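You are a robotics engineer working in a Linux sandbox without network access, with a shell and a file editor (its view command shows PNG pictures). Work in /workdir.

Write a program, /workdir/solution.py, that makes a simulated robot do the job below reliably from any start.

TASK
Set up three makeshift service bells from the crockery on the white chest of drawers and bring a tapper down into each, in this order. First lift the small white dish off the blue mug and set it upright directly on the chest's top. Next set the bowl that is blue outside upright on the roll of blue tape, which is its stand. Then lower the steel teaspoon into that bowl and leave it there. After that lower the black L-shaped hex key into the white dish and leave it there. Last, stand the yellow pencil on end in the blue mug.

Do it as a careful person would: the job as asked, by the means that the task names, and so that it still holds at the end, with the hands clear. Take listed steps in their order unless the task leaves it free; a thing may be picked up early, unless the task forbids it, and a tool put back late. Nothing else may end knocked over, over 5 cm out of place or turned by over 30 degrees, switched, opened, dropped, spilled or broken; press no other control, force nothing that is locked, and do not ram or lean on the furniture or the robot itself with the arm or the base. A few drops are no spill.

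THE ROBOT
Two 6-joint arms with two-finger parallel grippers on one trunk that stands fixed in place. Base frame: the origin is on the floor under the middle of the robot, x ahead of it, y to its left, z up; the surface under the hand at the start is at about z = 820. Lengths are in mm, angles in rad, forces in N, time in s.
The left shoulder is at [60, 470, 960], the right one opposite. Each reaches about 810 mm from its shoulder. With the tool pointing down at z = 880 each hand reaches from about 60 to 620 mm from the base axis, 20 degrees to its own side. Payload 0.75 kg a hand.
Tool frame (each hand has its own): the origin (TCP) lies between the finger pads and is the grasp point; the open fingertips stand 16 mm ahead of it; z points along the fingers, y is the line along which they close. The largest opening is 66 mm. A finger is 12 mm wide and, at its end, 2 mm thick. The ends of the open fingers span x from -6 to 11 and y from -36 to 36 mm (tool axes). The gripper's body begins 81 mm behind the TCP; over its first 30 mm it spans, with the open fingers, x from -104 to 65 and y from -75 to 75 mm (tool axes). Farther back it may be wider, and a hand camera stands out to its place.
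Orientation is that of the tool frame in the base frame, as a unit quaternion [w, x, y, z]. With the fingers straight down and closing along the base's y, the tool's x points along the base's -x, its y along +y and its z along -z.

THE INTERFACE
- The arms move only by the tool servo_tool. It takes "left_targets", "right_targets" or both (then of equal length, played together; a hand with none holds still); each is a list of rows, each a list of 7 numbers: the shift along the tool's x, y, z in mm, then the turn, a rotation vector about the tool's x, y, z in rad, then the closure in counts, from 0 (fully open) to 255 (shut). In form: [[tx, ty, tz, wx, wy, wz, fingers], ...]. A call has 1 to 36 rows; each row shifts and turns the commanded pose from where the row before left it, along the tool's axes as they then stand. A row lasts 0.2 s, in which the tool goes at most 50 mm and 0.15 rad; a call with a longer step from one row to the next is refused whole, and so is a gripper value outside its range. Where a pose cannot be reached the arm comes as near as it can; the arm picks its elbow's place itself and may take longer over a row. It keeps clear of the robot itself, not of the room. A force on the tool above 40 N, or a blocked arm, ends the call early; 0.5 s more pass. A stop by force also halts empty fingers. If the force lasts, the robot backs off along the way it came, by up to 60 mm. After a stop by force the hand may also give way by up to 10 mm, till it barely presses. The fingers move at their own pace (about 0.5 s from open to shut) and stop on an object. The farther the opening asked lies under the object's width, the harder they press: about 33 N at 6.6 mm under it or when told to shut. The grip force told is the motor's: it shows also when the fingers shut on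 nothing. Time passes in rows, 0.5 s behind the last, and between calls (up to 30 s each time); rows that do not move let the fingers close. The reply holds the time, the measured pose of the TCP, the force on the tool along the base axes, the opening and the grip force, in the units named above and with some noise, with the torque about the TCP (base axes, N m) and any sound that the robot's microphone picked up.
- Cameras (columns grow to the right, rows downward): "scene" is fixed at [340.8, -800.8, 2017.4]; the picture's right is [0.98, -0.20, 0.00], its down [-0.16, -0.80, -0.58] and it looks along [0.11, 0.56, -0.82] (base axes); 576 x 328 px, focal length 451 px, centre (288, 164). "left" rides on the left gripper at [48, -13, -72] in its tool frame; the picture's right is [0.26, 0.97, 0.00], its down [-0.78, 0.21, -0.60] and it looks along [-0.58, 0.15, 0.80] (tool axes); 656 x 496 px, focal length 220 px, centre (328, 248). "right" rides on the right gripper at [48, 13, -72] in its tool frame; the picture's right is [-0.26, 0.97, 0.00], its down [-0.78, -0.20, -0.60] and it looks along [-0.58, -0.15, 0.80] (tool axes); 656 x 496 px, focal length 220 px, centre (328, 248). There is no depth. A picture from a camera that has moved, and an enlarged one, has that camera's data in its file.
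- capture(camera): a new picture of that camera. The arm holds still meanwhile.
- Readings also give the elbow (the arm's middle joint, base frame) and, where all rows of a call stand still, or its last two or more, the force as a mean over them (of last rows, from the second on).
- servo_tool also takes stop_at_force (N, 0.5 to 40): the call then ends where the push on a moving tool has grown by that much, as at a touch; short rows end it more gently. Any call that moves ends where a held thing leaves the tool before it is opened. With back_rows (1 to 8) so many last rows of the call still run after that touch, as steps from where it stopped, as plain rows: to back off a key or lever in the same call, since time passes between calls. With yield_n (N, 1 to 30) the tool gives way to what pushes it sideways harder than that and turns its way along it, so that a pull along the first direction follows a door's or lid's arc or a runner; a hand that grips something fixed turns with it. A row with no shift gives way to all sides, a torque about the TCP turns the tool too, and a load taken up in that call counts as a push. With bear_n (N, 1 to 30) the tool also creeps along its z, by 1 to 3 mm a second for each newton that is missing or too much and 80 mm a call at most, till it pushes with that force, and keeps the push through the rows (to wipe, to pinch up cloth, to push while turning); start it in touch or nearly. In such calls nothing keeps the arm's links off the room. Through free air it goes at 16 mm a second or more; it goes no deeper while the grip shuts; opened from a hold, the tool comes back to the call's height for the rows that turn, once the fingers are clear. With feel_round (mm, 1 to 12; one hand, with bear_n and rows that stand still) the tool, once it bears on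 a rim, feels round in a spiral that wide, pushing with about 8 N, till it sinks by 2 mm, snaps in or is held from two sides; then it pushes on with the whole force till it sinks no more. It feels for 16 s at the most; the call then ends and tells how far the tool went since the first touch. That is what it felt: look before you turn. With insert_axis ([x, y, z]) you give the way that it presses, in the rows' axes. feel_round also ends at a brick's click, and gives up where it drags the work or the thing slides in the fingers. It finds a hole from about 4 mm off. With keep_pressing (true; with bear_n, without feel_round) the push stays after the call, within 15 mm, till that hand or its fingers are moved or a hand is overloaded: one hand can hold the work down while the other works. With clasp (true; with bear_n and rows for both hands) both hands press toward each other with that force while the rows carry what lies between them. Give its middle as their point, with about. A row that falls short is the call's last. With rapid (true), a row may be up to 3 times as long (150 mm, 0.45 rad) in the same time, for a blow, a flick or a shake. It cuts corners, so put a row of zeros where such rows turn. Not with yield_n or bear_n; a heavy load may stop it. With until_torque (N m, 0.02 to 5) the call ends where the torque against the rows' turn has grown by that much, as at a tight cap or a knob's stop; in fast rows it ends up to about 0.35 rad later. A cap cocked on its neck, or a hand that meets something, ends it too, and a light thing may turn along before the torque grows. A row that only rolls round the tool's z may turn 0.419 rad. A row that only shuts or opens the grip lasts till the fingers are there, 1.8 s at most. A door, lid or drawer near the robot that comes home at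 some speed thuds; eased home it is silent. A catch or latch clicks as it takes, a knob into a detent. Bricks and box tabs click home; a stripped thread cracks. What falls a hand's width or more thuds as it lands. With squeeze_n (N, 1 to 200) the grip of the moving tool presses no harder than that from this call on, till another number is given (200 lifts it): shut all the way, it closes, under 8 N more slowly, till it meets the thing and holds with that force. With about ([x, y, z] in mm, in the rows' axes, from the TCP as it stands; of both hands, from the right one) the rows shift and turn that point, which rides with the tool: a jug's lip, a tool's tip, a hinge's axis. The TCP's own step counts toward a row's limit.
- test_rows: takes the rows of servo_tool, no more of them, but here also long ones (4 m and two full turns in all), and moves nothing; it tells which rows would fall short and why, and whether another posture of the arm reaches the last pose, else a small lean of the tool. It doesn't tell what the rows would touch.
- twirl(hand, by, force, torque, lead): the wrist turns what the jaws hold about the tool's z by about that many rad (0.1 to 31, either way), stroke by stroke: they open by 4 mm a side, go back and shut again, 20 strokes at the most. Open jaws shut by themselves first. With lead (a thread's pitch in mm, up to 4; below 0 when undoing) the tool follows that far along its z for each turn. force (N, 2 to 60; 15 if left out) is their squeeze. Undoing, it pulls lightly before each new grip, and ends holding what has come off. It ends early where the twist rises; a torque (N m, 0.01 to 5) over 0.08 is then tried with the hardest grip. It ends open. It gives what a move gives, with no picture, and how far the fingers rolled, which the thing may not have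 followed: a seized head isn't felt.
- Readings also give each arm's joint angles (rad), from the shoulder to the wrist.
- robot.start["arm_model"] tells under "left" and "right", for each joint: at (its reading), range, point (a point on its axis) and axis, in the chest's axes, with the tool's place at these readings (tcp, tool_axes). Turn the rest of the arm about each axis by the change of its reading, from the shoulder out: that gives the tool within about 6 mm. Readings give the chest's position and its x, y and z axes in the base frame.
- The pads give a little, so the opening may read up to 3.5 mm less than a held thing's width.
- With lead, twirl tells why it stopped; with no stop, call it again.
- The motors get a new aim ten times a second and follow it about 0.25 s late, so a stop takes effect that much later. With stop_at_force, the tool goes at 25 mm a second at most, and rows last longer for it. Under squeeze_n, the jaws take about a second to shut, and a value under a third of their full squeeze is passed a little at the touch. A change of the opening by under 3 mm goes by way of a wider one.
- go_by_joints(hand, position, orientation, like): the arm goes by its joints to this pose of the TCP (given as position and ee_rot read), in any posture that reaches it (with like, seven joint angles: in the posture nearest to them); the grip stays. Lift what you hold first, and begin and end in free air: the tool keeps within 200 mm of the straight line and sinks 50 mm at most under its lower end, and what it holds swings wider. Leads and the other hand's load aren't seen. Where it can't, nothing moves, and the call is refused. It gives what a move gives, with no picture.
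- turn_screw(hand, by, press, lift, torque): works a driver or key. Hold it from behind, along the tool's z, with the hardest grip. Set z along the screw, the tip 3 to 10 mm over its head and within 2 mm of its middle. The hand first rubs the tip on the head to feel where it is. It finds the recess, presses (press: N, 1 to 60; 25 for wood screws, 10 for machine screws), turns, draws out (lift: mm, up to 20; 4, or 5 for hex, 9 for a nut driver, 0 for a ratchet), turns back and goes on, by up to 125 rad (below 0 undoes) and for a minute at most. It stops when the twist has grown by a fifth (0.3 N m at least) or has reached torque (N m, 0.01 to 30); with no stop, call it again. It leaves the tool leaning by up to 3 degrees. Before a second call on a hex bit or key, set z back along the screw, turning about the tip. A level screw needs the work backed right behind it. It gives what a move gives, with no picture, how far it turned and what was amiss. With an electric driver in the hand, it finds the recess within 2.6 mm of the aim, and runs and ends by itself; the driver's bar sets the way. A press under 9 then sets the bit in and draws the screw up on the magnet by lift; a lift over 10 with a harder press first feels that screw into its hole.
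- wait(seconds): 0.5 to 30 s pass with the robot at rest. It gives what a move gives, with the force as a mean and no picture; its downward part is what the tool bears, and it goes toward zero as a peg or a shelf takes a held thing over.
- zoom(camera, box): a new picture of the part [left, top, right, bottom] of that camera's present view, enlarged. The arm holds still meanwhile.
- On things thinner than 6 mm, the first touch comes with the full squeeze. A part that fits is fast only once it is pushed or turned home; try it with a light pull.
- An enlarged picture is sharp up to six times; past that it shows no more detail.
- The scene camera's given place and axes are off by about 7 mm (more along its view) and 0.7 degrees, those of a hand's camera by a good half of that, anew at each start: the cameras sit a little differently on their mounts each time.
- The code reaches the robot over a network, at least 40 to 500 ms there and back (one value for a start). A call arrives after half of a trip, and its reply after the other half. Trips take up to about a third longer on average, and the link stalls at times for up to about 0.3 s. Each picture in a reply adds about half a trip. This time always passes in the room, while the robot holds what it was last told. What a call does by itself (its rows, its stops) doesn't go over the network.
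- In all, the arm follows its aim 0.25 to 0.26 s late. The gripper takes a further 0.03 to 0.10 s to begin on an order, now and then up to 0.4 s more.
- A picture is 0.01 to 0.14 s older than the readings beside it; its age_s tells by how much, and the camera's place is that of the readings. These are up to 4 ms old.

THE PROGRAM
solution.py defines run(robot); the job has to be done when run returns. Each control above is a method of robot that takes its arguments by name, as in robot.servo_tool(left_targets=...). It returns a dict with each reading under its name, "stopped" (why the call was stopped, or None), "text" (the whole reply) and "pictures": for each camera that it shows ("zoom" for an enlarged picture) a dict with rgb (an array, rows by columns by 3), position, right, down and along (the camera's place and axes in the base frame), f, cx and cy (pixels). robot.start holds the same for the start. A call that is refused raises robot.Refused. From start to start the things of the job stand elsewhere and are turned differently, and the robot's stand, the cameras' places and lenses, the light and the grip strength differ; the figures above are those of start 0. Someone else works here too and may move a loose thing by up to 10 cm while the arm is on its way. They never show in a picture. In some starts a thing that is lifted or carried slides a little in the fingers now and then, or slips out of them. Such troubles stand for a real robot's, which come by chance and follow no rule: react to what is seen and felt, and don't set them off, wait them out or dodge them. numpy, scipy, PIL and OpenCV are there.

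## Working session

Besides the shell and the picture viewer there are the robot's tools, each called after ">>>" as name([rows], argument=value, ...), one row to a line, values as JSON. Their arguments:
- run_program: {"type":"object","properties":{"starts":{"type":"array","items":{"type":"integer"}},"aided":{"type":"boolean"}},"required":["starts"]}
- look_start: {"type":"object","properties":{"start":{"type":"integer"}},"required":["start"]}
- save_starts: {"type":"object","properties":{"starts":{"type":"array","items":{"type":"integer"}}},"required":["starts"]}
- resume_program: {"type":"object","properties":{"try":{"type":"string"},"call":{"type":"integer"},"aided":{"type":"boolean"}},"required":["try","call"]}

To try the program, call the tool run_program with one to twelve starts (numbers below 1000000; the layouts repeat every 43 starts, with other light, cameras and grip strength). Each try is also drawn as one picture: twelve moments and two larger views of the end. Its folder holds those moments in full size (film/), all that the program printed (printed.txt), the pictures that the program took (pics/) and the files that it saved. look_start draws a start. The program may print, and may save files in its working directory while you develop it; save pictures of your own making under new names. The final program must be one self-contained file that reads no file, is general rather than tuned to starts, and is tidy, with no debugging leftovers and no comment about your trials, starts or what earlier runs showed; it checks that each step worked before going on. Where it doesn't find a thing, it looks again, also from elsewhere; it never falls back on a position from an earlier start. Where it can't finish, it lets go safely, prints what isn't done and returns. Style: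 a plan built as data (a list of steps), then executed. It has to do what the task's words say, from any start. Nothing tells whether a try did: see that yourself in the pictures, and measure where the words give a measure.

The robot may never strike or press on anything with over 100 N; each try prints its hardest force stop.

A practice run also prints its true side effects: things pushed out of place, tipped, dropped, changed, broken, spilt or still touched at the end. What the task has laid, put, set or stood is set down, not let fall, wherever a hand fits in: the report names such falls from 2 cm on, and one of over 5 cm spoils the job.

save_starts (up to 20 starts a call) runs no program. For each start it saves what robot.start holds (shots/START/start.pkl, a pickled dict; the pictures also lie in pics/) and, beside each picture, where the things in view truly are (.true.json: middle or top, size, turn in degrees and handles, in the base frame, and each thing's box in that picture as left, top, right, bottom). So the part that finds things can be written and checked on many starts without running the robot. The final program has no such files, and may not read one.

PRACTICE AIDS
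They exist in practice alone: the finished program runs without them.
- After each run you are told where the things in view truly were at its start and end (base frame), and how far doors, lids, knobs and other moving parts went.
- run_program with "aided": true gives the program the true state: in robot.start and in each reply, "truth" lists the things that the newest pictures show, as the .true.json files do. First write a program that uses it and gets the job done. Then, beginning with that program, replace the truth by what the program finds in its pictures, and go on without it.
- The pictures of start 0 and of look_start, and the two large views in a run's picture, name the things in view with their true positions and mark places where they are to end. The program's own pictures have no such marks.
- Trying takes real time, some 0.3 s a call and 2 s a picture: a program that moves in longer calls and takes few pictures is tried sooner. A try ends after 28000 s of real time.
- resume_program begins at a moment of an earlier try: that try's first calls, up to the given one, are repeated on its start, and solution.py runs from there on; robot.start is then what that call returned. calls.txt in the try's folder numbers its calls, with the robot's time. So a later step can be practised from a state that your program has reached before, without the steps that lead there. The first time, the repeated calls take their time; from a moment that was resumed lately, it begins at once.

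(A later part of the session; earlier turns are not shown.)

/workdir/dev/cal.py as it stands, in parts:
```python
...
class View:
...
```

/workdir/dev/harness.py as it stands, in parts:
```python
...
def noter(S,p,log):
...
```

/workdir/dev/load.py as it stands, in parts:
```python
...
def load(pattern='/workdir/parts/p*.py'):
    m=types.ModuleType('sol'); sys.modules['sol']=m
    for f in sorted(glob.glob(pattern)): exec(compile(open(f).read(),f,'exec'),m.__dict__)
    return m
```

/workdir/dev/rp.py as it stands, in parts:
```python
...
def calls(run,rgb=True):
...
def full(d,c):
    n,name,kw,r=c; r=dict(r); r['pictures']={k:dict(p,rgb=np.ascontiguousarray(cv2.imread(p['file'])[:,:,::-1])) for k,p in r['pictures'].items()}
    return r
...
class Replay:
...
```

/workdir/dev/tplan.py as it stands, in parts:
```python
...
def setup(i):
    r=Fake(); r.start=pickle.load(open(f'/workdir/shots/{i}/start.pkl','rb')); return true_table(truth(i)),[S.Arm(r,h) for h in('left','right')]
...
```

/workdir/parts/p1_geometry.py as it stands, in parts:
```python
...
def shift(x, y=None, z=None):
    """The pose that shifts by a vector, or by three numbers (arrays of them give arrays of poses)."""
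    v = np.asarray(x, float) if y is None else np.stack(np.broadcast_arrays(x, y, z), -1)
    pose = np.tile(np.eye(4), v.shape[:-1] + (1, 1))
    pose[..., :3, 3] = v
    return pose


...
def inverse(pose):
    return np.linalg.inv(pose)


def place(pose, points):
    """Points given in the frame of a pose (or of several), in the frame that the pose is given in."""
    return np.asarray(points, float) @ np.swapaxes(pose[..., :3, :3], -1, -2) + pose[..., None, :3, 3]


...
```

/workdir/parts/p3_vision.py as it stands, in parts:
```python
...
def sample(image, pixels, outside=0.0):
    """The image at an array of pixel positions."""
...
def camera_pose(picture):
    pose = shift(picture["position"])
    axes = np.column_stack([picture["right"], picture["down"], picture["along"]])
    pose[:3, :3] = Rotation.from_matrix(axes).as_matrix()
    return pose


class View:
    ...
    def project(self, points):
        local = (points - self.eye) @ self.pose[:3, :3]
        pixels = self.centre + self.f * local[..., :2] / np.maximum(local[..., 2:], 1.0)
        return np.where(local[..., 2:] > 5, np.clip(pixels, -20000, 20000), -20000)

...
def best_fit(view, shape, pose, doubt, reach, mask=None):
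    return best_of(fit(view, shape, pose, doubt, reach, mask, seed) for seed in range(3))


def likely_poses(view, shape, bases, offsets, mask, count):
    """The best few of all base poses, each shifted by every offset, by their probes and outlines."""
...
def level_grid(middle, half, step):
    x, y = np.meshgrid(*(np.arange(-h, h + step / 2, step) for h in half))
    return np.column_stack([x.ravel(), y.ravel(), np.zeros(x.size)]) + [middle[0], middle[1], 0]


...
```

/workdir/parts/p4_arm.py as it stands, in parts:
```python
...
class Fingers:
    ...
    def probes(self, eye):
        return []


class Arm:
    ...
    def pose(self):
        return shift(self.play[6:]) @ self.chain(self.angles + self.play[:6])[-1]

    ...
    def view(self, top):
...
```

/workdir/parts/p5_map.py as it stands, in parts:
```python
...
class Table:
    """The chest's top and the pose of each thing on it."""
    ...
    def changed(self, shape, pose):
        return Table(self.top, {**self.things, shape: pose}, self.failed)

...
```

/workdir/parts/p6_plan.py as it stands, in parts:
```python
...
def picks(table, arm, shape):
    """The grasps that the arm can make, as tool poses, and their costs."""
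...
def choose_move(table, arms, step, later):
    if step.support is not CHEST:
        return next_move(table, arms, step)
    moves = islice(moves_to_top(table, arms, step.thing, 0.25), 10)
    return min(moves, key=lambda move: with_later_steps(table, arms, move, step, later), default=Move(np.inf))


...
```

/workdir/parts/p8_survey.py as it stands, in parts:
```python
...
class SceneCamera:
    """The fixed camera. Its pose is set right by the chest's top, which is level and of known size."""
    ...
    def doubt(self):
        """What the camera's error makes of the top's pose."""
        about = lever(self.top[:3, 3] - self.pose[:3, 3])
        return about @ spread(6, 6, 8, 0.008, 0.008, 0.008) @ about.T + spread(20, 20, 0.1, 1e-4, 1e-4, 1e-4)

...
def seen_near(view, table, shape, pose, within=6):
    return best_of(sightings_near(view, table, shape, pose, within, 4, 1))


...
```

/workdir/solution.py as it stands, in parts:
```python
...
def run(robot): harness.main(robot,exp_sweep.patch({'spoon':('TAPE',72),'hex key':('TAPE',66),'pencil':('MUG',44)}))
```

```bash
cd /workdir; grep -v "TRUTH" runs/025_start30/notes.txt | cut -c1-200 | head -24; sed -n '/^ 50[0-9]/,/^ 58[0-9]/p' runs/025_start27/notes.txt | grep "find mug\|ASIDE\|map \|MAP\|locate" | cut -c1-170 | head -24; cat dev/v.py; grep -n "capture\|zoom" runs/025_start30/calls.txt | head -8
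```

```text
   7 map mug? 0.99 dish? 0.95 bowl? 0.99 tape? 1.00 bott? 0.00 
   9 locate 0.75 [ 0.1  0.  -0.   0.9 -1.1  4.3] [ 1.1  1.3 -1.1] 
  10 LOOKOUT [488.3 292.7 820. ] 
  11 locate 0.86 [ 0.1 -0.2  0.   1.  -1.1  4.5] [ 0.7 -1.5 -2.2] 
  11 map bott? 0.00 
  15 LOOKOUT [488.3  82.7 820. ] 
  16 locate 0.81 [ 0.2 -0.2  0.   1.  -1.1  4.5] [ 1.2 -1.  -2.4] 
  16 map bott? 0.00 
  21 locate 0.90 [-0.1  0.1 -0.2 -0.2 -1.  -1. ] [3.3 1.3 0.3] 
  22 LOOKOUT [ 488.3 -137.3  820. ] 
  23 locate 0.81 [-0.1  0.  -0.2 -0.6 -0.9 -0.8] [ 2.8  2.4 -0. ] 
  23 map bott? 0.00 
  25 LOOKOUT [ 488.3 -347.3  820. ] 
  26 locate 0.65 [-0.1  0.  -0.2 -0.9 -0.9 -0.9] [2.7 2.4 0.1] 
  26 map bott? 0.00 
  27 map penc? 1.00 hex ? 1.00 spoo? 0.73 
  27 MAP mug [477 -79 820] t0 | dish [477 -80 914] t0 | bowl [538  72 820] t0 | tape [619 329 820] t0 | penc [ 326 -115  820] t0 | hex  [401 388 820] t0 | spoo [424 204 820] t0
  27 MOVE dish right 0.1 [373.3  12.7 820. ] tilt 17 
  29 locate 0.79 [-0.3 -0.1 -0.1  0.3 -0.9 -1.1] [3.7 0.8 0.1] 
  29 find dish 0.91/0.90/2.04 [-0.2  0.   0.6 -0.  -0.  -0. ]  @ [470 -81] z[914 937] y90 t0
  33 locate 0.78 [-0.3 -0.1 -0.   0.3 -1.1 -0.9] [3.7 0.  0.3] 
  33 find dish 0.90/0.86/2.21 [-0.2  0.   0.3  0.1  0.   0.1]  @ [470 -81] z[914 937] y90 t0
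  38 descend [24.6  6.4 -0.8] [ 0.9  0.7 -0.8 -0.  -0.2 -0.2] 
  39 shut 2.2 [ 1.6  0.6 -1.4 -0.  -0.4 -0.2]  @ [469 -81] z[913 939] y90 t2
 505 map mug? 0.39 dish 0.95 bowl 0.99 tape? 0.57 bott 0.72 
 507 locate 0.90 [ 0.3 -0.3  0.4 -0.6  0.4  0.9] [-8.  -1.2 -1.2] 
 507 map mug 0.96 
 507 map penc? 1.00 hex  0.96 spoo? 0.50 
 508 MAP bott [461 505 819] t0 | bowl [663 272 838] t1 | dish [433 328 819] t0 | hex  [424 348 837] t15 | mug [ 459 -108  820] t0 | tape [662 271 820] t0 | penc [482  -3 
 511 locate 0.90 [ 0.7  1.2 -1.1 -1.2 -0.9 -0.7] [-15.4   0.5   2.2] 
 513 locate 0.93 [ 0.6  1.1 -1.1 -1.3 -1.  -0.6] [-15.1   0.6   2.3] 
 527 locate 0.91 [ 0.6  1.1 -1.1 -1.2 -1.  -0.7] [-14.8   0.6   2.4] 
 531 locate 1.00 [ 0.6  1.1 -1.2 -1.5 -1.  -0.7] [-14.8   0.5   2.2] 
 531 find mug 0.00/0.00/0.00 [0. 0. 0. 0. 0. 0.]  @ [445 -82] z[ 963 1134] y105 t91
 536 find mug 0.95/1.00/0.28 [-0.3 -1.6  0.2 -0.  -0.  -0. ]  @ [445 -82] z[ 964 1136] y105 t91
 540 ASIDE 
 541 locate 1.00 [ 0.7  1.1 -1.2 -1.9 -0.9 -0.5] [-14.9   0.7   2.2] 
 541 find mug 0.00/0.00/0.00 [0. 0. 0. 0. 0. 0.]  @ [489  -3] z[ 990 1161] y106 t91
 546 find mug 0.96/1.00/0.30 [-0.3 -1.6  0.2 -0.   0.  -0.1]  @ [489  -3] z[ 990 1161] y106 t91
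 550 locate 0.87 [ 0.7  1.  -1.2 -1.8 -0.9 -0.1] [-14.7   2.5   2.1] 
 553 locate 0.87 [ 0.8  1.  -1.1 -1.8 -1.  -0.1] [-14.5   2.8   2.2] 
 573 map mug? 0.40 dish 0.95 bowl 0.99 tape? 0.57 bott 0.73 
 575 locate 0.96 [ 0.3 -0.3  0.3 -0.6  0.4  0.8] [-7.9 -1.3 -1.1] 
 575 map mug 0.97 
 575 map penc 1.00 hex  0.96 spoo? 0.59 
 576 MAP bott [461 505 819] t0 | bowl [663 272 838] t1 | dish [433 328 819] t1 | hex  [424 347 837] t15 | penc [479  -4 819] t0 | mug [ 459 -108  820] t0 | tape [662 271 
 579 locate 0.87 [ 0.6  1.1 -1.2 -1.5 -0.4 -0.5] [-15.4   0.1   3.1] 
 582 locate 0.86 [ 0.7  1.  -1.2 -1.4 -0.2 -0.6] [-15.7  -0.4   2.7] 
import sys; sys.path.insert(0,'/workdir/dev')
from rp import *
"""v.py run n[:x0,y0,x1,y1[:scale]] ... -> out/a.png"""
d,C=calls(sys.argv[1]); ims=[]
for a in sys.argv[2:]:
    p=a.split(':'); im=list(full(d,C[int(p[0])])['pictures'].values())[0]['rgb']
    if len(p)>1: x0,y0,x1,y1=map(int,p[1].split(',')); im=im[y0:y1,x0:x1]
    if len(p)>2: im=cv2.resize(im,None,fx=float(p[2]),fy=float(p[2]),interpolation=cv2.INTER_CUBIC)
    ims.append(im)
h=max(i.shape[0] for i in ims); w=max(i.shape[1] for i in ims); nc=min(len(ims),max(1,1320//w)); W=np.zeros((h*((len(ims)+nc-1)//nc),w*nc,3),np.uint8)
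for k,i in enumerate(ims): W[k//nc*h:k//nc*h+i.shape[0],k%nc*w:k%nc*w+i.shape[1]]=i
cv2.imwrite('/workdir/out/a.png',W[:,:,::-1])
5:5 10.6 s capture
6:6 12.0 s zoom
7:7 12.3 s zoom
9:9 20.1 s capture
11:11 23.6 s capture
16:16 33.6 s capture
21:21 43.7 s capture
23:23 46.4 s capture
```

```bash
cd /workdir; grep -v "TRUTH\|locate\|LOOKOUT" runs/025_start30/notes.txt | cut -c1-200 | sed -n '14,34p'; python - <<'E'
import sys; sys.path.insert(0,'/workdir/dev')
from rp import *
d,C=calls('025_start27'); a=[list(full(d,C[n])['pictures'].values())[0]['rgb'] for n in range(532,537) if C[n][3]['pictures']]
print([(n,C[n][1],C[n][2]) for n in range(531,537)])
d2,C2=calls('025_start30'); b=[list(full(d2,C2[n])['pictures'].values())[0]['rgb'] for n in (5,6,7)]
print([(n,C2[n][2]) for n in (5,6,7)])
W=np.vstack([np.hstack(b[:2]),np.hstack([b[2],a[-1]])]); cv2.imwrite('/workdir/out/a.png',W[:,:,::-1])
E
```

```text
  41 load dish 0.86 0.46 [-1.8 -0.6 -1.5 -1.5 -1.  -0.1] gap 2.2  @ [467 -83] z[959 984] y90 t1
  45 load dish 0.93 0.46 [ 0.2 -0.8 -1.5  1.1  0.7  0.1] gap 2.2  @ [364  13] z[847 873] y106 t1
  47 load dish 0.85 0.46 [-0.1 -0.2 -0.3  0.2 -0.   0. ] gap 2.2  @ [366  13] z[847 871] y105 t1
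  49 descend [17.2  3.7 -0.2] [-1.5  0.2 -0.2  0.1 -0.1  0.4] 
  56 touch [12.8  8.5  6.5  4.1  2.3  1.7  1.3  1.1] 
  57 release [ 1.9  2.2  1.2  0.6 -0.7  0.2]  @ [369  16] z[819 847] y106 t3
  63 map mug 0.98 dish 0.89 bowl 0.98 tape 1.00 bott? 0.00 
  65 map bott? 0.00 
  70 map bott? 0.00 
  76 map bott? 0.00 
  79 map bott? 0.00 
  80 map penc 1.00 hex  1.00 spoo 0.75 
  80 MAP mug [477 -79 820] t0 | bowl [537  71 820] t0 | tape [619 328 820] t0 | penc [ 326 -115  820] t0 | hex  [401 388 820] t0 | spoo [424 204 820] t0 | dish [377  16 819] t0
  83 map mug 0.98 dish 0.91 bowl 0.98 tape 1.00 bott? 0.00 
  85 map bott? 0.00 
  90 map bott? 0.00 
  95 map bott? 0.00 
  98 map bott? 0.00 
  99 map penc 1.00 hex  1.00 spoo 0.75 
  99 MAP mug [477 -79 820] t0 | bowl [538  71 820] t1 | tape [619 328 820] t0 | penc [ 326 -115  820] t0 | hex  [401 388 820] t0 | spoo [424 204 820] t0 | dish [377  16 819] t0
 102 map mug 0.99 dish 0.90 bowl 0.98 tape 1.00 bott? 0.00 
[(531, 'capture', {'camera': 'left'}), (532, 'capture', {'camera': 'scene'}), (533, 'zoom', {'camera': 'scene', 'box': [261, 19, 469, 137]}), (534, 'zoom', {'camera': 'scene', 'box': [208, 99, 416, 218]}), (535, 'zoom', {'camera': 'scene', 'box': [236, 99, 444, 218]}), (536, 'zoom', {'camera': 'scene', 'box': [204, 180, 412, 299]})]
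[(5, {'camera': 'scene'}), (6, {'camera': 'scene', 'box': [162, 40, 468, 214]}), (7, {'camera': 'scene', 'box': [189, 151, 496, 325]})]
```

View /workdir/out/a.png

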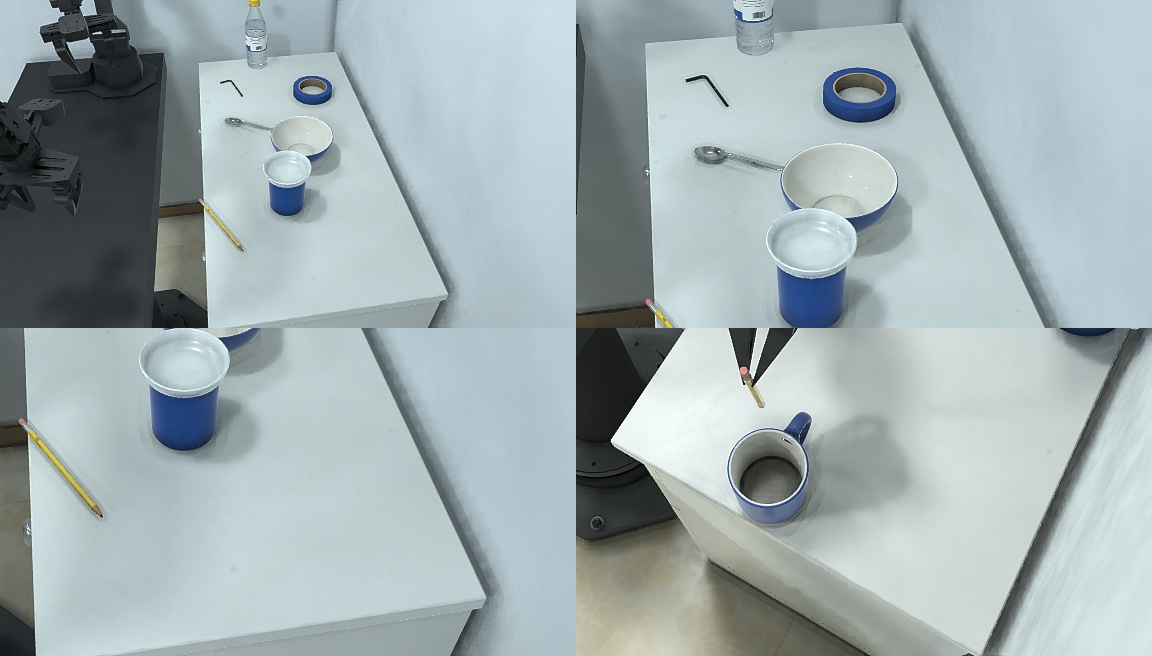

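```bash
cd /workdir; cat > /tmp/z.py <<'E'
import sys; sys.path.insert(0,'/workdir/dev'); from tplan import *
np.set_printoptions(precision=1,suppress=True,linewidth=200)
t,arms=setup(30); sh=S.shift
t=t.changed(S.DISH,sh(377,16,820)); del t.things[S.BOTTLE]
for P in (sh(538,71,820),):
    t=t.changed(S.BOWL,P)
    for a in arms: p,c=S.picks(t,a,S.BOWL); print(len(p),np.sort(c)[:4])
    print(S.choose_move(t,arms,S.PLAN[1],[]).cost)
E
python /tmp/z.py; cat > /tmp/rep.py <<'E'
import sys; sys.path.insert(0,'/workdir/dev')
from rp import *; from load import load; import harness
S=load(); np.set_printoptions(precision=1,suppress=True,linewidth=200)
def replay(run,stop,quiet=True):
    r=Replay(run,stop); S.note=(lambda *a:None) if quiet else harness.noter(S,r,sys.stdout); job=S.Job(r)
    try: job.run()
    except End as e: print(e,r.n)
    return job,r
E
cat > /tmp/z2.py <<'E'
import sys; sys.path.insert(0,'/tmp'); from rep import *
job,r=replay('025_start30',80); t=job.table
print(t.top); print({s.name:P[:3,3] for s,P in t.things.items()})
for a in job.arms: p,c=S.picks(t,a,S.BOWL); print(len(p),np.sort(c)[:4])
print(S.choose_move(t,job.arms,S.PLAN[1],[]).cost, t.things[S.BOWL])
E
python /tmp/z2.py
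```

```text
82 [0. 0. 0. 0.]
1 [5.5]
0.0
end 81
[[  1.   -0.   -0.  518.3]
 [ -0.    1.   -0.  -27.3]
 [ -0.   -0.    1.  820. ]
 [  0.    0.    0.    1. ]]
{'mug': array([477.2, -79.1, 820.3]), 'bowl': array([538. ,  71.7, 820.4]), 'tape': array([619. , 328.9, 820.4]), 'pencil': array([ 326.2, -115.6,  820. ]), 'hex key': array([401. , 388.2, 820. ]), 'spoon': array([424.6, 204.1, 820. ]), 'dish': array([377. ,  16.1, 820. ])}
0 []
0 []
inf [[  1.    0.   -0.  538. ]
 [ -0.    1.   -0.   71.7]
 [  0.    0.    1.  820.4]
 [  0.    0.    0.    1. ]]
```

```bash
cd /workdir; cat > /tmp/z2.py <<'E'
import sys; sys.path.insert(0,'/tmp'); from rep import *
d,C=calls('025_start30'); wide=full(d,C[5])['pictures']['scene']; cam=S.SceneCamera(None); cam.pose=S.camera_pose(wide); cam.top=S.shift(550,100,820)
v=S.View(wide,cam.pose,cam.top); print(cam.pose, wide['f'])
P=S.likely_poses(v,S.CHEST,[S.shift(0,0,820)],S.level_grid(cam.top[:3,3],(200,450),5),v.open,12)
for p in P: s=S.fit(v,S.CHEST,p,cam.doubt(),6); print(p[:2,3],s.pose[:3,3],'%.2f %.2f %.2f'%(s.support,s.share,s.colour))
p=S.shift(511,100,820)
for reach in (6,12): s=S.best_fit(v,S.CHEST,p,cam.doubt(),reach); print(p[:2,3],s.pose[:3,3],'%.2f %.2f %.2f'%(s.support,s.share,s.colour))
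E
python /tmp/z2.py; ls shots | wc -l; cat dev/tsv.py | head -30
```

```text
[[   1.    -0.1    0.1  368. ]
 [  -0.2   -0.7    0.7 -726.9]
 [  -0.    -0.7   -0.7 1579.4]
 [   0.     0.     0.     1. ]] 444.3
[515. -15.] [513.2 -20.6 825.1] 0.81 0.73 0.98
[515.  -5.] [513.2 -20.  825. ] 0.82 0.73 0.98
[515. -65.] [513.  -78.9 824.2] 0.79 0.69 0.92
[ 515. -215.] [ 512.9 -219.2  823.7] 0.78 0.63 0.98
[ 515. -110.] [ 513.1 -115.1  824.4] 0.80 0.66 0.98
[515.   5.] [513.2 -19.4 824.9] 0.82 0.73 0.98
[515.  45.] [513.2  51.3 824.9] 0.85 0.78 0.94
[515. -75.] [513.  -79.6 824.3] 0.79 0.69 0.92
[ 515. -120.] [ 513.1 -116.4  824.5] 0.80 0.66 0.98
[ 515. -100.] [ 513.1 -114.6  824.3] 0.79 0.66 0.98
[515. 110.] [513.3 105.3 826.8] 0.97 0.96 0.99
[515.  55.] [513.2  51.4 824.9] 0.86 0.78 0.94
[511. 100.] [513.3 105.3 826.8] 0.97 0.96 0.99
[511. 100.] [513.3 105.3 826.8] 0.97 0.96 0.99
32
"""Offline test of update_map on cached mosaics."""
import sys; sys.path.insert(0,'/workdir/dev'); from tsurvey import *
from multiprocessing import Pool
def one(run):
    table=None; st=[]; lines=[]; last=None
    for f in sorted(glob.glob('/tmp/sv/%s_*.pkl'%run)):
        pic,cam,top,T=pickle.load(open(f,'rb')); key=[t.get('centre') for t in T.values()]
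        if key==last: continue
        last=key; t0=time.time(); v=S.View(pic,cam,top); table=table or S.Table(top); seen={}
        for s,(sup,_) in S.RESTS.items():
            t=T[N[s.name]]
            if s in table.things and s is not S.DISH and t['centre'][2]-(34 if s is S.BOWL else 0)>833 and table.things[s][2,3]<830 and sup in table.things and t['tilt']<(12 if s is S.BOWL else 190):
                table.things[s]=S.shift(table.things[sup][:3,3])@S.turn('z',t['yaw']*S.DEG)@S.pitched(S.RESTS[s][1])[0]
        S.note=lambda *a:seen.update(a[1])
        for g in (S.ROUND_THINGS,S.SLIM_THINGS): S.update_map(v,table,g)
        seen={s:S.Sighting(table.things.get(s,x.pose),x.support,x.share,x.colour) for s,x in seen.items()}; m=table.things.get(S.MUG); st.append(("handle",False,0,abs(np.arctan2(m[1,0],m[0,0])*57.3-T["mug"]["yaw"]) if m is not None else 999))
        out=[]; base=top[:3,3]-T['white chest top']['top']; bad=False
        for s,x in seen.items():
            if N[s.name] not in T or s is S.BOTTLE and x.quality<S.LIKELY: continue
            t=T[N[s.name]]; e=np.zeros(3)+99 if x.pose is None else centre(s,x.pose)-t['centre']-base+(S.turn('z',t['yaw']*S.DEG)[:3,0]*18.5 if s is S.MUG else 0)
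            wrong=np.linalg.norm(e)>(40 if t['tilt']>5 and s is S.SPOON else 12 if t['tilt']>5 or s in(S.BOTTLE,S.SPOON) else 8) or x.quality<S.LIKELY
            if x.pose is not None and isinstance(s,S.Slim) and t['tilt']<5: wrong|=abs((np.arctan2(x.pose[1,0],x.pose[0,0])/S.DEG-t['yaw']+180)%360-180)>6
            tl=' t%.0f/%.0f'%(S.lean(x.pose)/S.DEG,t['tilt']) if x.pose is not None and max(S.lean(x.pose)/S.DEG,t['tilt'])>2 else ''
            if wrong: out.append('%s %.2f/%.2f/%.2f %s%s'%(s.name[:4],x.support,x.share,x.colour,np.rint(e).astype(int),tl))
            bad|=wrong; st.append((s.name,t['tilt']>5,x.quality,np.linalg.norm(e[:2])))
        st.append(('time',False,time.time()-t0,time.time()-t0))
        if out: lines.append(' '.join([f[8:-4],' | '.join(out)]))
        if bad: cv2.imwrite('/workdir/out/sv_%s.png'%f[8:-4],draw(v,[(S.CHEST,top)]+[(s,x.pose) for s,x in seen.items()])[:,:,::-1])
    return st,lines
if __name__=='__main__':
```

```bash
cd /workdir; cat > /tmp/z2.py <<'E'
import sys; sys.path.insert(0,'/tmp'); from rep import *
np.set_printoptions(precision=2)
d,C=calls('025_start27')
class R:
    def capture(s,camera): s.n=s.n0; return full(d,C[s.n])
    def zoom(s,camera,box): s.n+=1; return full(d,C[s.n])
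r=R(); cam=S.SceneCamera(r); r.n0=[c[0] for c in C if c[2].get('camera')=='scene'][0]; cam.view(); r.n0=532; v=cam.view()
t=S.Table(cam.top,{S.MUG:S.shift(459,-108,820)}); s=S.seen_near(v,t,S.MUG,t.things[S.MUG]); print(s.support,s.colour)
pts=S.place(s.pose,S.MUG.probes(S.place(S.inverse(s.pose),v.eye)[0])[0][1]); px=v.project(pts); l,b=(S.sample(c,px) for c in v.channels); print(l,b,b/(l+.15))
im=v.rgb.copy()
for u in px.astype(int): im[u[1],u[0]]=(255,0,0)
u=px.mean(0).astype(int); cv2.imwrite('/workdir/out/a.png',cv2.resize(im[u[1]-150:u[1]+50,u[0]-100:u[0]+100,::-1],None,fx=2.5,fy=2.5))
E
python /tmp/z2.py
```

```text
0.947477934706289 0.2820828
[0.42 0.69 0.61 0.55 0.5  0.44 0.42 0.41 0.47 0.7  0.63 0.58 0.52 0.5  0.49 0.47 0.5  0.7  0.63 0.57 0.48 0.52 0.51 0.49] [0.14 0.1  0.13 0.15 0.16 0.14 0.14 0.14 0.19 0.12 0.14 0.16 0.18 0.2  0.19 0.2  0.2  0.14 0.13 0.15 0.19 0.2  0.2  0.2 ] [0.24 0.12 0.17 0.22 0.24 0.24 0.25 0.26 0.31 0.15 0.18 0.22 0.27 0.3  0.3  0.32 0.3  0.16 0.16 0.21 0.3  0.29 0.3  0.32]
```

View /workdir/out/a.png

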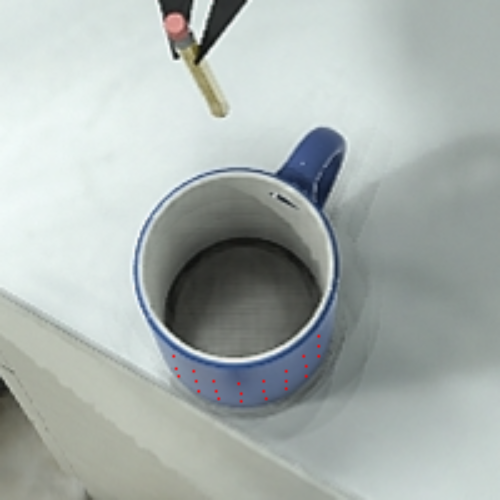

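>>> save_starts(starts=[43,44,45,46,47,48,49,50,51,52,53,54,55,56,57,58,59,60,61,62])

```text
shots/43: start.pkl, pics/000_scene.true.json, pics/000_right.true.json, pics/000_left.true.json
shots/44: start.pkl, pics/000_scene.true.json, pics/000_right.true.json, pics/000_left.true.json
shots/45: start.pkl, pics/000_scene.true.json, pics/000_right.true.json, pics/000_left.true.json
shots/46: start.pkl, pics/000_scene.true.json, pics/000_right.true.json, pics/000_left.true.json
shots/47: start.pkl, pics/000_scene.true.json, pics/000_right.true.json, pics/000_left.true.json
shots/48: start.pkl, pics/000_scene.true.json, pics/000_right.true.json, pics/000_left.true.json
shots/49: start.pkl, pics/000_scene.true.json, pics/000_right.true.json, pics/000_left.true.json
shots/50: start.pkl, pics/000_scene.true.json, pics/000_right.true.json, pics/000_left.true.json
shots/51: start.pkl, pics/000_scene.true.json, pics/000_right.true.json, pics/000_left.true.json
shots/52: start.pkl, pics/000_scene.true.json, pics/000_right.true.json, pics/000_left.true.json
shots/53: start.pkl, pics/000_scene.true.json, pics/000_right.true.json, pics/000_left.true.json
shots/54: start.pkl, pics/000_scene.true.json, pics/000_right.true.json, pics/000_left.true.json
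shots/55: start.pkl, pics/000_scene.true.json, pics/000_right.true.json, pics/000_left.true.json
shots/56: start.pkl, pics/000_scene.true.json, pics/000_right.true.json, pics/000_left.true.json
shots/57: start.pkl, pics/000_scene.true.json, pics/000_right.true.json, pics/000_left.true.json
shots/58: start.pkl, pics/000_scene.true.json, pics/000_right.true.json, pics/000_left.true.json
shots/59: start.pkl, pics/000_scene.true.json, pics/000_right.true.json, pics/000_left.true.json
shots/60: start.pkl, pics/000_scene.true.json, pics/000_right.true.json, pics/000_left.true.json
shots/61: start.pkl, pics/000_scene.true.json, pics/000_right.true.json, pics/000_left.true.json
shots/62: start.pkl, pics/000_scene.true.json, pics/000_right.true.json, pics/000_left.true.json
```

```bash
cd /workdir; ls; ls dev parts bak; wc -l parts/*; cat solution.py | head -30
```

```text
bak
dev
out
parts
pics
runs
shots
solution.py
start0
bak:
parts_a
parts_b
parts_c
solution_fallback1.py

dev:
__pycache__
build.py
bw.py
cal.py
ed.py
exp.py
exp_bowl.py
exp_dish.py
exp_dish2.py
exp_far.py
exp_sweep.py
harness.py
kin.py
load.py
looks.py
mos.py
plot.py
resume.py
rp.py
rs.py
sm.py
stub.py
stub_copy.py
tplan.py
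tr.py
tsurvey.py
tsv.py
v.py

parts:
p1_geometry.py
p2_shapes.py
p3_vision.py
p4_arm.py
p5_map.py
p6_plan.py
p7_steps.py
p8_survey.py
p9_job.py
  109 parts/p1_geometry.py
  281 parts/p2_shapes.py
  257 parts/p3_vision.py
  343 parts/p4_arm.py
   82 parts/p5_map.py
  260 parts/p6_plan.py
   25 parts/p7_steps.py
  189 parts/p8_survey.py
  286 parts/p9_job.py
 1832 total
import os, sys
os.environ['OMP_NUM_THREADS']='1'; os.environ['OPENBLAS_NUM_THREADS']='1'
sys.path.insert(0,'/workdir/dev')
import harness, exp_sweep
def run(robot): harness.main(robot,exp_sweep.patch({'spoon':('TAPE',72),'hex key':('TAPE',66),'pencil':('MUG',44)}))
```

```bash
cd /workdir; cat parts/p1_geometry.py parts/p2_shapes.py
```

```text
"""Sets up three service bells: dish, bowl and mug, each with its tapper.

The scene camera maps the chest's top. Each step of PLAN is then planned on that map, steered by the
camera of the working hand, and checked in a new survey before the next one begins.
Lengths are in mm and angles in rad; poses are 4 x 4 matrices in the base frame.
"""
from collections import Counter
from contextlib import suppress
from dataclasses import dataclass, replace
from itertools import islice, product

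import cv2
import numpy as np
from scipy.spatial.transform import Rotation

# ---------------------------------------------------------------- geometry

UP = np.array([0.0, 0.0, 1.0])
DEG = np.pi / 180


def unit(v):
    v = np.asarray(v, float)
    return v / np.maximum(np.linalg.norm(v, axis=-1, keepdims=True), 1e-9)


def shift(x, y=None, z=None):
    """The pose that shifts by a vector, or by three numbers (arrays of them give arrays of poses)."""
    v = np.asarray(x, float) if y is None else np.stack(np.broadcast_arrays(x, y, z), -1)
    pose = np.tile(np.eye(4), v.shape[:-1] + (1, 1))
    pose[..., :3, 3] = v
    return pose


def turn(axis, angle):
    """The pose that turns about the axis 'x', 'y' or 'z'."""
    i, j = {"x": (1, 2), "y": (2, 0), "z": (0, 1)}[axis]
    pose = np.tile(np.eye(4), np.shape(angle) + (1, 1))
    pose[..., i, i] = pose[..., j, j] = np.cos(angle)
    pose[..., j, i] = np.sin(angle)
    pose[..., i, j] = -np.sin(angle)
    return pose


def inverse(pose):
    return np.linalg.inv(pose)


def place(pose, points):
    """Points given in the frame of a pose (or of several), in the frame that the pose is given in."""
    return np.asarray(points, float) @ np.swapaxes(pose[..., :3, :3], -1, -2) + pose[..., None, :3, 3]


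def nudged(pose, change):
    """The pose shifted by change[:3] and turned about its own origin by the rotation vector change[3:]."""
    new = pose.copy()
    new[:3, 3] += change[:3]
    new[:3, :3] = Rotation.from_rotvec(change[3:]).as_matrix() @ pose[:3, :3]
    return new


def difference(new, old):
    """The change for which nudged(old, change) is new."""
    return np.r_[new[:3, 3] - old[:3, 3], Rotation.from_matrix(new[:3, :3] @ old[:3, :3].T).as_rotvec()]


def lever(arm):
    """Converts a small change about a pivot into the change about the point at `arm` from it."""
    matrix = np.eye(6)
    matrix[:3, 3:] = np.cross(arm, np.eye(3))
    return matrix


def spread(*sigmas):
    return np.diag(np.square(sigmas))


def apart(a, b):
    """The level distance between two poses."""
    return np.linalg.norm(a[..., :2, 3] - b[..., :2, 3], axis=-1)


def lean(pose):
    return np.arccos(np.clip(pose[..., 2, 2], -1, 1))


def to_polyline(points, corners):
    """The distances of points from a line through the corners."""
    least = np.inf
    for a, b in zip(corners[:-1], corners[1:]):
        off = points - a
        off = off - np.clip(off @ (b - a) / ((b - a) @ (b - a)), 0, 1)[..., None] * (b - a)
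        least = np.minimum(least, np.einsum("...i,...i", off, off))
    return np.sqrt(least)


def along_polyline(corners, step):
    """Points about a step apart on a line through the corners, whose further columns are blended too."""
    corners = np.asarray(corners, float)
    run = np.r_[0, np.cumsum(np.linalg.norm(np.diff(corners[:, :3], axis=0), axis=1))]
    at = np.linspace(0, run[-1], int(np.ceil(run[-1] / step)) + 1)
    return np.column_stack([np.interp(at, run, column) for column in corners.T])


def around(radius, height, count):
    angle = np.arange(count) * 2 * np.pi / count
    return np.column_stack([radius * np.cos(angle), radius * np.sin(angle), np.full(count, float(height))])


# ---------------------------------------------------------------- the things
#
# A thing's frame has its origin on the surface that it rests on, under its middle, with z up.
# Its outline, seen from an eye, is a table with a row for each point of it: the point, the outward
# normal of the plane of sight, the channel that shows the edge and the sign of its step outward
# (0 for either). Its probes are points that must show a certain colour. Of a thing that is handled,
# `opening` is the gap with which the fingers come, `thickness` the range of the gap in a sound grip,
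# and `leverage` the most (see Arm.leverage) at which an arm can lift it.

TOP = 820.0                             # height of the chest's top
HALF_TOP = np.array([225.0, 450.0])     # half its depth and width
LIGHT, BLUE = 0, 1


def edge_rows(points, normals, channel, sign):
    return np.column_stack([points, normals, np.full((len(points), 2), (channel, sign))])


def curve_edge(eye, points, tangents, outward, channel, sign):
    normals = unit(np.cross(tangents, eye - points))
    return edge_rows(points, normals * np.sign((normals * outward).sum(1))[:, None], channel, sign)


def line_edge(eye, a, b, outward, channel, sign, count):
    points = a + (b - a) * np.linspace(0.06, 0.94, count)[:, None]
    return curve_edge(eye, points, b - a, outward, channel, sign)


def ring_edge(eye, radius, height, channel, sign, count, side=0):
    """A level circle, or only its near (side 1) or far (side -1) part."""
    points = around(radius, height, count)
    outward = unit(points * [1, 1, 0])
    normals = unit(np.cross(np.cross(UP, outward), eye - points)) * np.sign(eye[2] - height)
    return edge_rows(points, normals, channel, sign)[side * ((eye - points) * outward).sum(1) >= 0]


def flank_edge(eye, profile, channel, sign, count):
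    """Both flanks of a body of revolution whose profile is given as (radius, height), from below."""
    radii, heights = np.transpose(profile)
    height = np.linspace(heights[0], heights[-1], count + 2)[1:-1]
    radius = np.interp(height, heights, radii)
    slope = (np.interp(height + 3, heights, radii) - np.interp(height - 3, heights, radii)) / 6
    cosine = (radius + slope * (eye[2] - height)) / max(np.hypot(*eye[:2]), 1.0)
    rows = []
    for way in (1, -1):
        angle = np.arctan2(eye[1], eye[0]) + way * np.arccos(np.clip(cosine, -1, 1))
        points = np.column_stack([radius * np.cos(angle), radius * np.sin(angle), height])
        normals = unit(np.column_stack([np.cos(angle), np.sin(angle), -slope]))
        rows.append(edge_rows(points, normals, channel, sign)[abs(cosine) < 0.95])
    return np.vstack(rows)


def rod_edge(eye, a, b, channel, sign, count):
    """Both sides of a round rod between two ends, each given as (x, y, z, radius)."""
    a, b = np.array(a, float), np.array(b, float)
    axis = a + (b - a) * np.linspace(0.04, 0.96, count)[:, None]
    normals = unit(np.cross((b - a)[:3], eye - axis[:, :3]))
    return np.vstack([edge_rows(axis[:, :3] + way * axis[:, 3:] * normals, way * normals, channel, sign)
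                      for way in (1, -1)])


def end_edge(eye, end, outward, channel, sign):
    """The end of a rod; it counts four times, as nothing else tells the place along the rod."""
    points = np.tile(np.array(end, float), (4, 1))
    return curve_edge(eye, points, np.cross(outward, eye - points), outward, channel, sign)


def near_side(eye, radius, height):
    points = around(radius, height, 24)
    return points[unit(points * [1, 1, 0]) @ unit(eye * [1, 1, 0]) > 0.45]


class Round:
    """A body of revolution: its section is a line of (radius, height) with a half thickness.

    Its grips pinch the wall: the fingertips' radius and height, and the tool's outward and sideways lean in degrees.
    """
    lies = faces = shift(0, 0, [0])
    least_share, leverage = 0.5, np.inf

    def __init__(self):
        self.section = np.array(self.section, float)
        self.radius, self.height = self.section.max(0) + self.half
        rings = along_polyline(np.column_stack([self.section, np.zeros(len(self.section))]), 14)[:, :2]
        points = np.vstack([around(r, z, max(1, int(r / 2.2))) for r, z in rings])
        self.balls = np.column_stack([points, np.full(len(points), self.half)])
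        self.hull = np.vstack([around(r + self.half, z + way * self.half, 24) for r, z in self.section for way in (-1, 1)])

    def distance(self, points):
        flat = np.stack([np.hypot(points[..., 0], points[..., 1]), points[..., 2]], -1)
        return to_polyline(flat, self.section) - self.half


class Slim:
    """A long thing: its spine is a line of (x, y, z, radius). It is gripped at its holds, with any of the tilts."""
    lies, faces = turn("z", np.arange(120) * 3 * DEG), shift(0, 0, [0])
    least_share, leverage = 0.6, np.inf
    tilts, opening, thickness = (-45, -30, -15, 0, 15, 30, 45), 30, (3, 11)

    def __init__(self):
        self.spine = np.array(self.spine, float)
        self.balls = along_polyline(self.spine, 7)
        self.radius = np.hypot(*self.spine[:, :2].T).max() + 3
        self.height = self.spine[:, 2].max() + 3
        self.hull = np.vstack([self.balls[:, :3] + way * self.balls[:, 3:] for way in np.vstack([np.eye(3), -np.eye(3)])])

    def distance(self, points):
        return np.min([to_polyline(points, pair[:, :3]) - pair[:, 3].mean()
                       for pair in np.stack([self.spine[:-1], self.spine[1:]], 1)], 0)


class Dish(Round):
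    name = "dish"
    section, half = [(0, 2), (36, 2), (43, 7), (46, 13), (48, 21)], 2.0
    grips = [(45.0, 9.8, 17, tilt) for tilt in (-45, -30, -15, 0, 15, 30, 45)]
    opening, thickness = 30, (1, 9)

    def outline(self, eye):
        return np.vstack([ring_edge(eye, 49.5, 22, LIGHT, -1, 72, side=1), ring_edge(eye, 49.5, 22, LIGHT, 0, 72, side=-1)])

    def probes(self, eye):
        return [("pale", np.vstack([around(40, 22, 10), around(20, 22, 5)]))]


class Bowl(Round):
    name = "bowl"
    section, half = [(0, 7), (30, 7), (31, 2), (31, 7), (45, 14), (57, 24), (65, 36), (70, 50), (73, 66)], 2.0
    grips = [(66.4, 40, 18, 0), (66.8, 41, 17, -15), (67.5, 43, 16, -30), (68, 44, 15, -38), (68.2, 45, 15, -45)]
    opening, thickness, leverage = 36, (6.5, 16), 1200.0

    def outline(self, eye):
        return ring_edge(eye, 73.3, 67.5, LIGHT, -1, 90)

    def probes(self, eye):
        return [("pale", np.vstack([around(64, 67, 12), around(30, 67, 6)]))]


class Tape(Round):
    name = "tape"
    section, half = [(42, 4), (51, 4), (51, 21), (42, 21), (42, 4)], 4.0
    least_share = 0.25

    def outline(self, eye):
        return np.vstack([ring_edge(eye, 55, 25, BLUE, -1, 48, side=-1), ring_edge(eye, 41, 25, BLUE, 1, 40),
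                          ring_edge(eye, 55, 0.3, BLUE, -1, 48, side=1),
                          flank_edge(eye, [(55, 0), (55, 25)], BLUE, -1, 3)])

    def probes(self, eye):
        return [("blue", np.vstack([around(48, 25, 16), near_side(eye, 55, 10)])), ("not blue", around(28, 25, 8)),
                ("not blue", near_side(eye, 66, 0))]


class Mug(Round):
    name = "mug"
    section, half = [(0, 3), (36.5, 3), (36.5, 92.5)], 2.5
    handle = np.array([(40, 0, 80), (58, 0, 81), (70, 0, 68), (71, 0, 48), (60, 0, 32), (40, 0, 26)], float)

    def __init__(self):
        super().__init__()
        self.radius = 78

    def distance(self, points):
        return np.minimum(super().distance(points), to_polyline(points, self.handle) - 8)

    def outline(self, eye):
        return np.vstack([ring_edge(eye, 37, 1.5, BLUE, -1, 40, side=1), ring_edge(eye, 37.5, 94, BLUE, 1, 40),
                          flank_edge(eye, [(37.5, 3), (39.3, 92)], BLUE, -1, 12)])

    def probes(self, eye):
        return [("blue", np.vstack([near_side(eye, 37.5, height) for height in (12, 30, 50)]))]


class Bottle(Round):
    name = "bottle"
    section, half = [(0, 16), (16, 16), (16, 140), (0, 200)], 16.0
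    least_share = 1.0

    def outline(self, eye):
        return np.vstack([ring_edge(eye, 15.5, 216, BLUE, 1, 24, side=-1),
                          ring_edge(eye, 15.5, 203, BLUE, 1, 24, side=1)])

    def probes(self, eye):
        return [("yellow", around(9, 215, 8)), ("not yellow", around(32, 212, 12))]


class Spoon(Slim):
    name = "spoon"
    spine = [(-66, 0, 2.5, 3), (-48, 0, 3, 3), (0, 0, 10, 2.5), (24, 0, 11, 2.5), (40, 0, 8, 8), (60, 0, 8, 8)]
    holds, thickness = (-40, -30, -18, -6), (1, 11)     # the fingers may roll it onto its edge

    def outline(self, eye):
        angle = np.linspace(-2.7, 2.7, 24)
        head = np.column_stack([49.5 + 22 * np.cos(angle), 14.2 * np.sin(angle), np.full(24, 9.0)])
        tangents = np.column_stack([-22 * np.sin(angle), 14.2 * np.cos(angle), np.zeros(24)])
        return np.vstack([curve_edge(eye, head, tangents, head - [48, 0, 9], LIGHT, 0),
                          rod_edge(eye, (-66, 0, 2, 4.4), (-45, 0, 3, 4.4), LIGHT, 0, 4),
                          rod_edge(eye, (-42, 0, 3.3, 4.2), (18, 0, 12, 2.4), LIGHT, 0, 11),
                          end_edge(eye, (-70, 0, 2), -np.eye(3)[0], LIGHT, 0)])

    def probes(self, eye):
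        axis = along_polyline(self.spine[:4, :3], 9)
        beside = np.vstack([axis[:-1] + [0, 17, 0], axis[:-1] - [0, 17, 0], around(30, 6, 8)[[0, 1, 2, 6, 7]] * [1.3, 1, 1] + [49, 0, 0], [(-82, 0, 0)]])
        head = np.vstack([around(5, 8, 5), around(10.5, 9, 12)]) * [1.6, 1, 1] + [49, 0, 0]
        return [("steel", head), ("steel", axis), ("not steel", beside)]


class Key(Slim):
    """The short leg is at the +x end and points along +y; with the other face up, the frame's z points down."""
    name = "hex key"
    spine = [(-45, 0, 2.5, 2.7), (38, 0, 2.5, 2.7), (45, 7, 2.5, 2.7), (45, 31, 2.5, 2.7)]
    faces = shift(0, [0, 31], [0, 5]) @ turn("x", [0, np.pi])
    lies = np.vstack([Slim.lies @ face for face in faces])
    holds, opening = (-20, -8, 6), 26

    def outline(self, eye):
        return np.vstack([rod_edge(eye, (-47, 0, 2.5, 2.7), (37, 0, 2.5, 2.7), LIGHT, 1, 16),
                          rod_edge(eye, (45, 8, 2.5, 2.7), (45, 33, 2.5, 2.7), LIGHT, 1, 7),
                          end_edge(eye, (-47.5, 0, 2.5), -np.eye(3)[0], LIGHT, 1),
                          end_edge(eye, (45, 33.5, 2.5), np.eye(3)[1], LIGHT, 1)])

    def probes(self, eye):
        long_leg, short_leg = along_polyline(self.spine[:2, :3], 7), along_polyline(self.spine[2:, :3], 5)
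        beside = np.vstack([long_leg[:-1] + [0, 10, 0], long_leg - [0, 10, 0], short_leg + [10, 0, 0]])
        return [("black", long_leg), ("black", short_leg), ("not black", beside)]


class Pencil(Slim):
    """The point is at the +x end."""
    name = "pencil"
    spine = [(-83, 0, 3.7, 3.8), (74, 0, 3.7, 3.8), (87, 0, 3.7, 1)]
    holds, tilts = (-40, -28, 28, 40), (-45, -35, -25, -12, 0, 12, 25, 35, 45)

    def outline(self, eye):
        return np.vstack([rod_edge(eye, (-63, 0, 3.7, 3.7), (74, 0, 3.7, 3.7), BLUE, 1, 24),
                          rod_edge(eye, (76, 0, 3.7, 3.3), (85, 0, 3.7, 1.7), BLUE, 1, 2),
                          end_edge(eye, (-63.5, 0, 3.7), -np.eye(3)[0], BLUE, 1),
                          end_edge(eye, (-86.5, 0, 3.7), -np.eye(3)[0], BLUE, 1),
                          end_edge(eye, (86.5, 0, 3.7), np.eye(3)[0], BLUE, 1)])

    def probes(self, eye):
        axis = along_polyline([(-59, 0, 3.7), (75, 0, 3.7)], 8)
        return [("yellow", axis), ("not yellow", np.vstack([axis[::2] + [0, 12, 0], axis[::2] - [0, 12, 0]])),
                ("pink", along_polyline([(-84, 0, 3.7), (-80, 0, 3.7)], 2)), ("yellow", axis[[0, 0, -1, -1]])]


class Chest:
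    """The slab of the chest's top; the frame's origin is the middle of its upper face."""
    name = "chest"

    def outline(self, eye):
        corners = np.array([(-1, -1, 0), (1, -1, 0), (1, 1, 0), (-1, 1, 0)]) * [*HALF_TOP, 0]
        rows = []
        for a, b in zip(corners, np.roll(corners, -1, 0)):
            count, facing = int(np.linalg.norm(b - a) / 18), unit(eye - a) @ unit(a + b) > 0.1
            rows.append(line_edge(eye, a, b, a + b, LIGHT, 0, count))
            if facing:
                rows.append(line_edge(eye, a - 20 * UP, b - 20 * UP, -UP, LIGHT, -1, count // 2))
        return np.vstack(rows)

    def probes(self, eye):
        inside = np.array([(x, y, 0) for x in (-0.9, 0, 0.9) for y in np.linspace(-0.95, 0.95, 9)])
        return [("pale", inside * [*HALF_TOP, 0])]


class Edges:
    """Outlines given in the base frame, taken together as one shape at a pose that has no turn."""

    def __init__(self, rows, pose):
        self.rows = rows - np.r_[pose[:3, 3], np.zeros(5)]

    def outline(self, eye):
        return self.rows.copy()

    def probes(self, eye):
        return []


DISH, BOWL, TAPE, MUG, BOTTLE = Dish(), Bowl(), Tape(), Mug(), Bottle()
SPOON, KEY, PENCIL, CHEST = Spoon(), Key(), Pencil(), Chest()
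```

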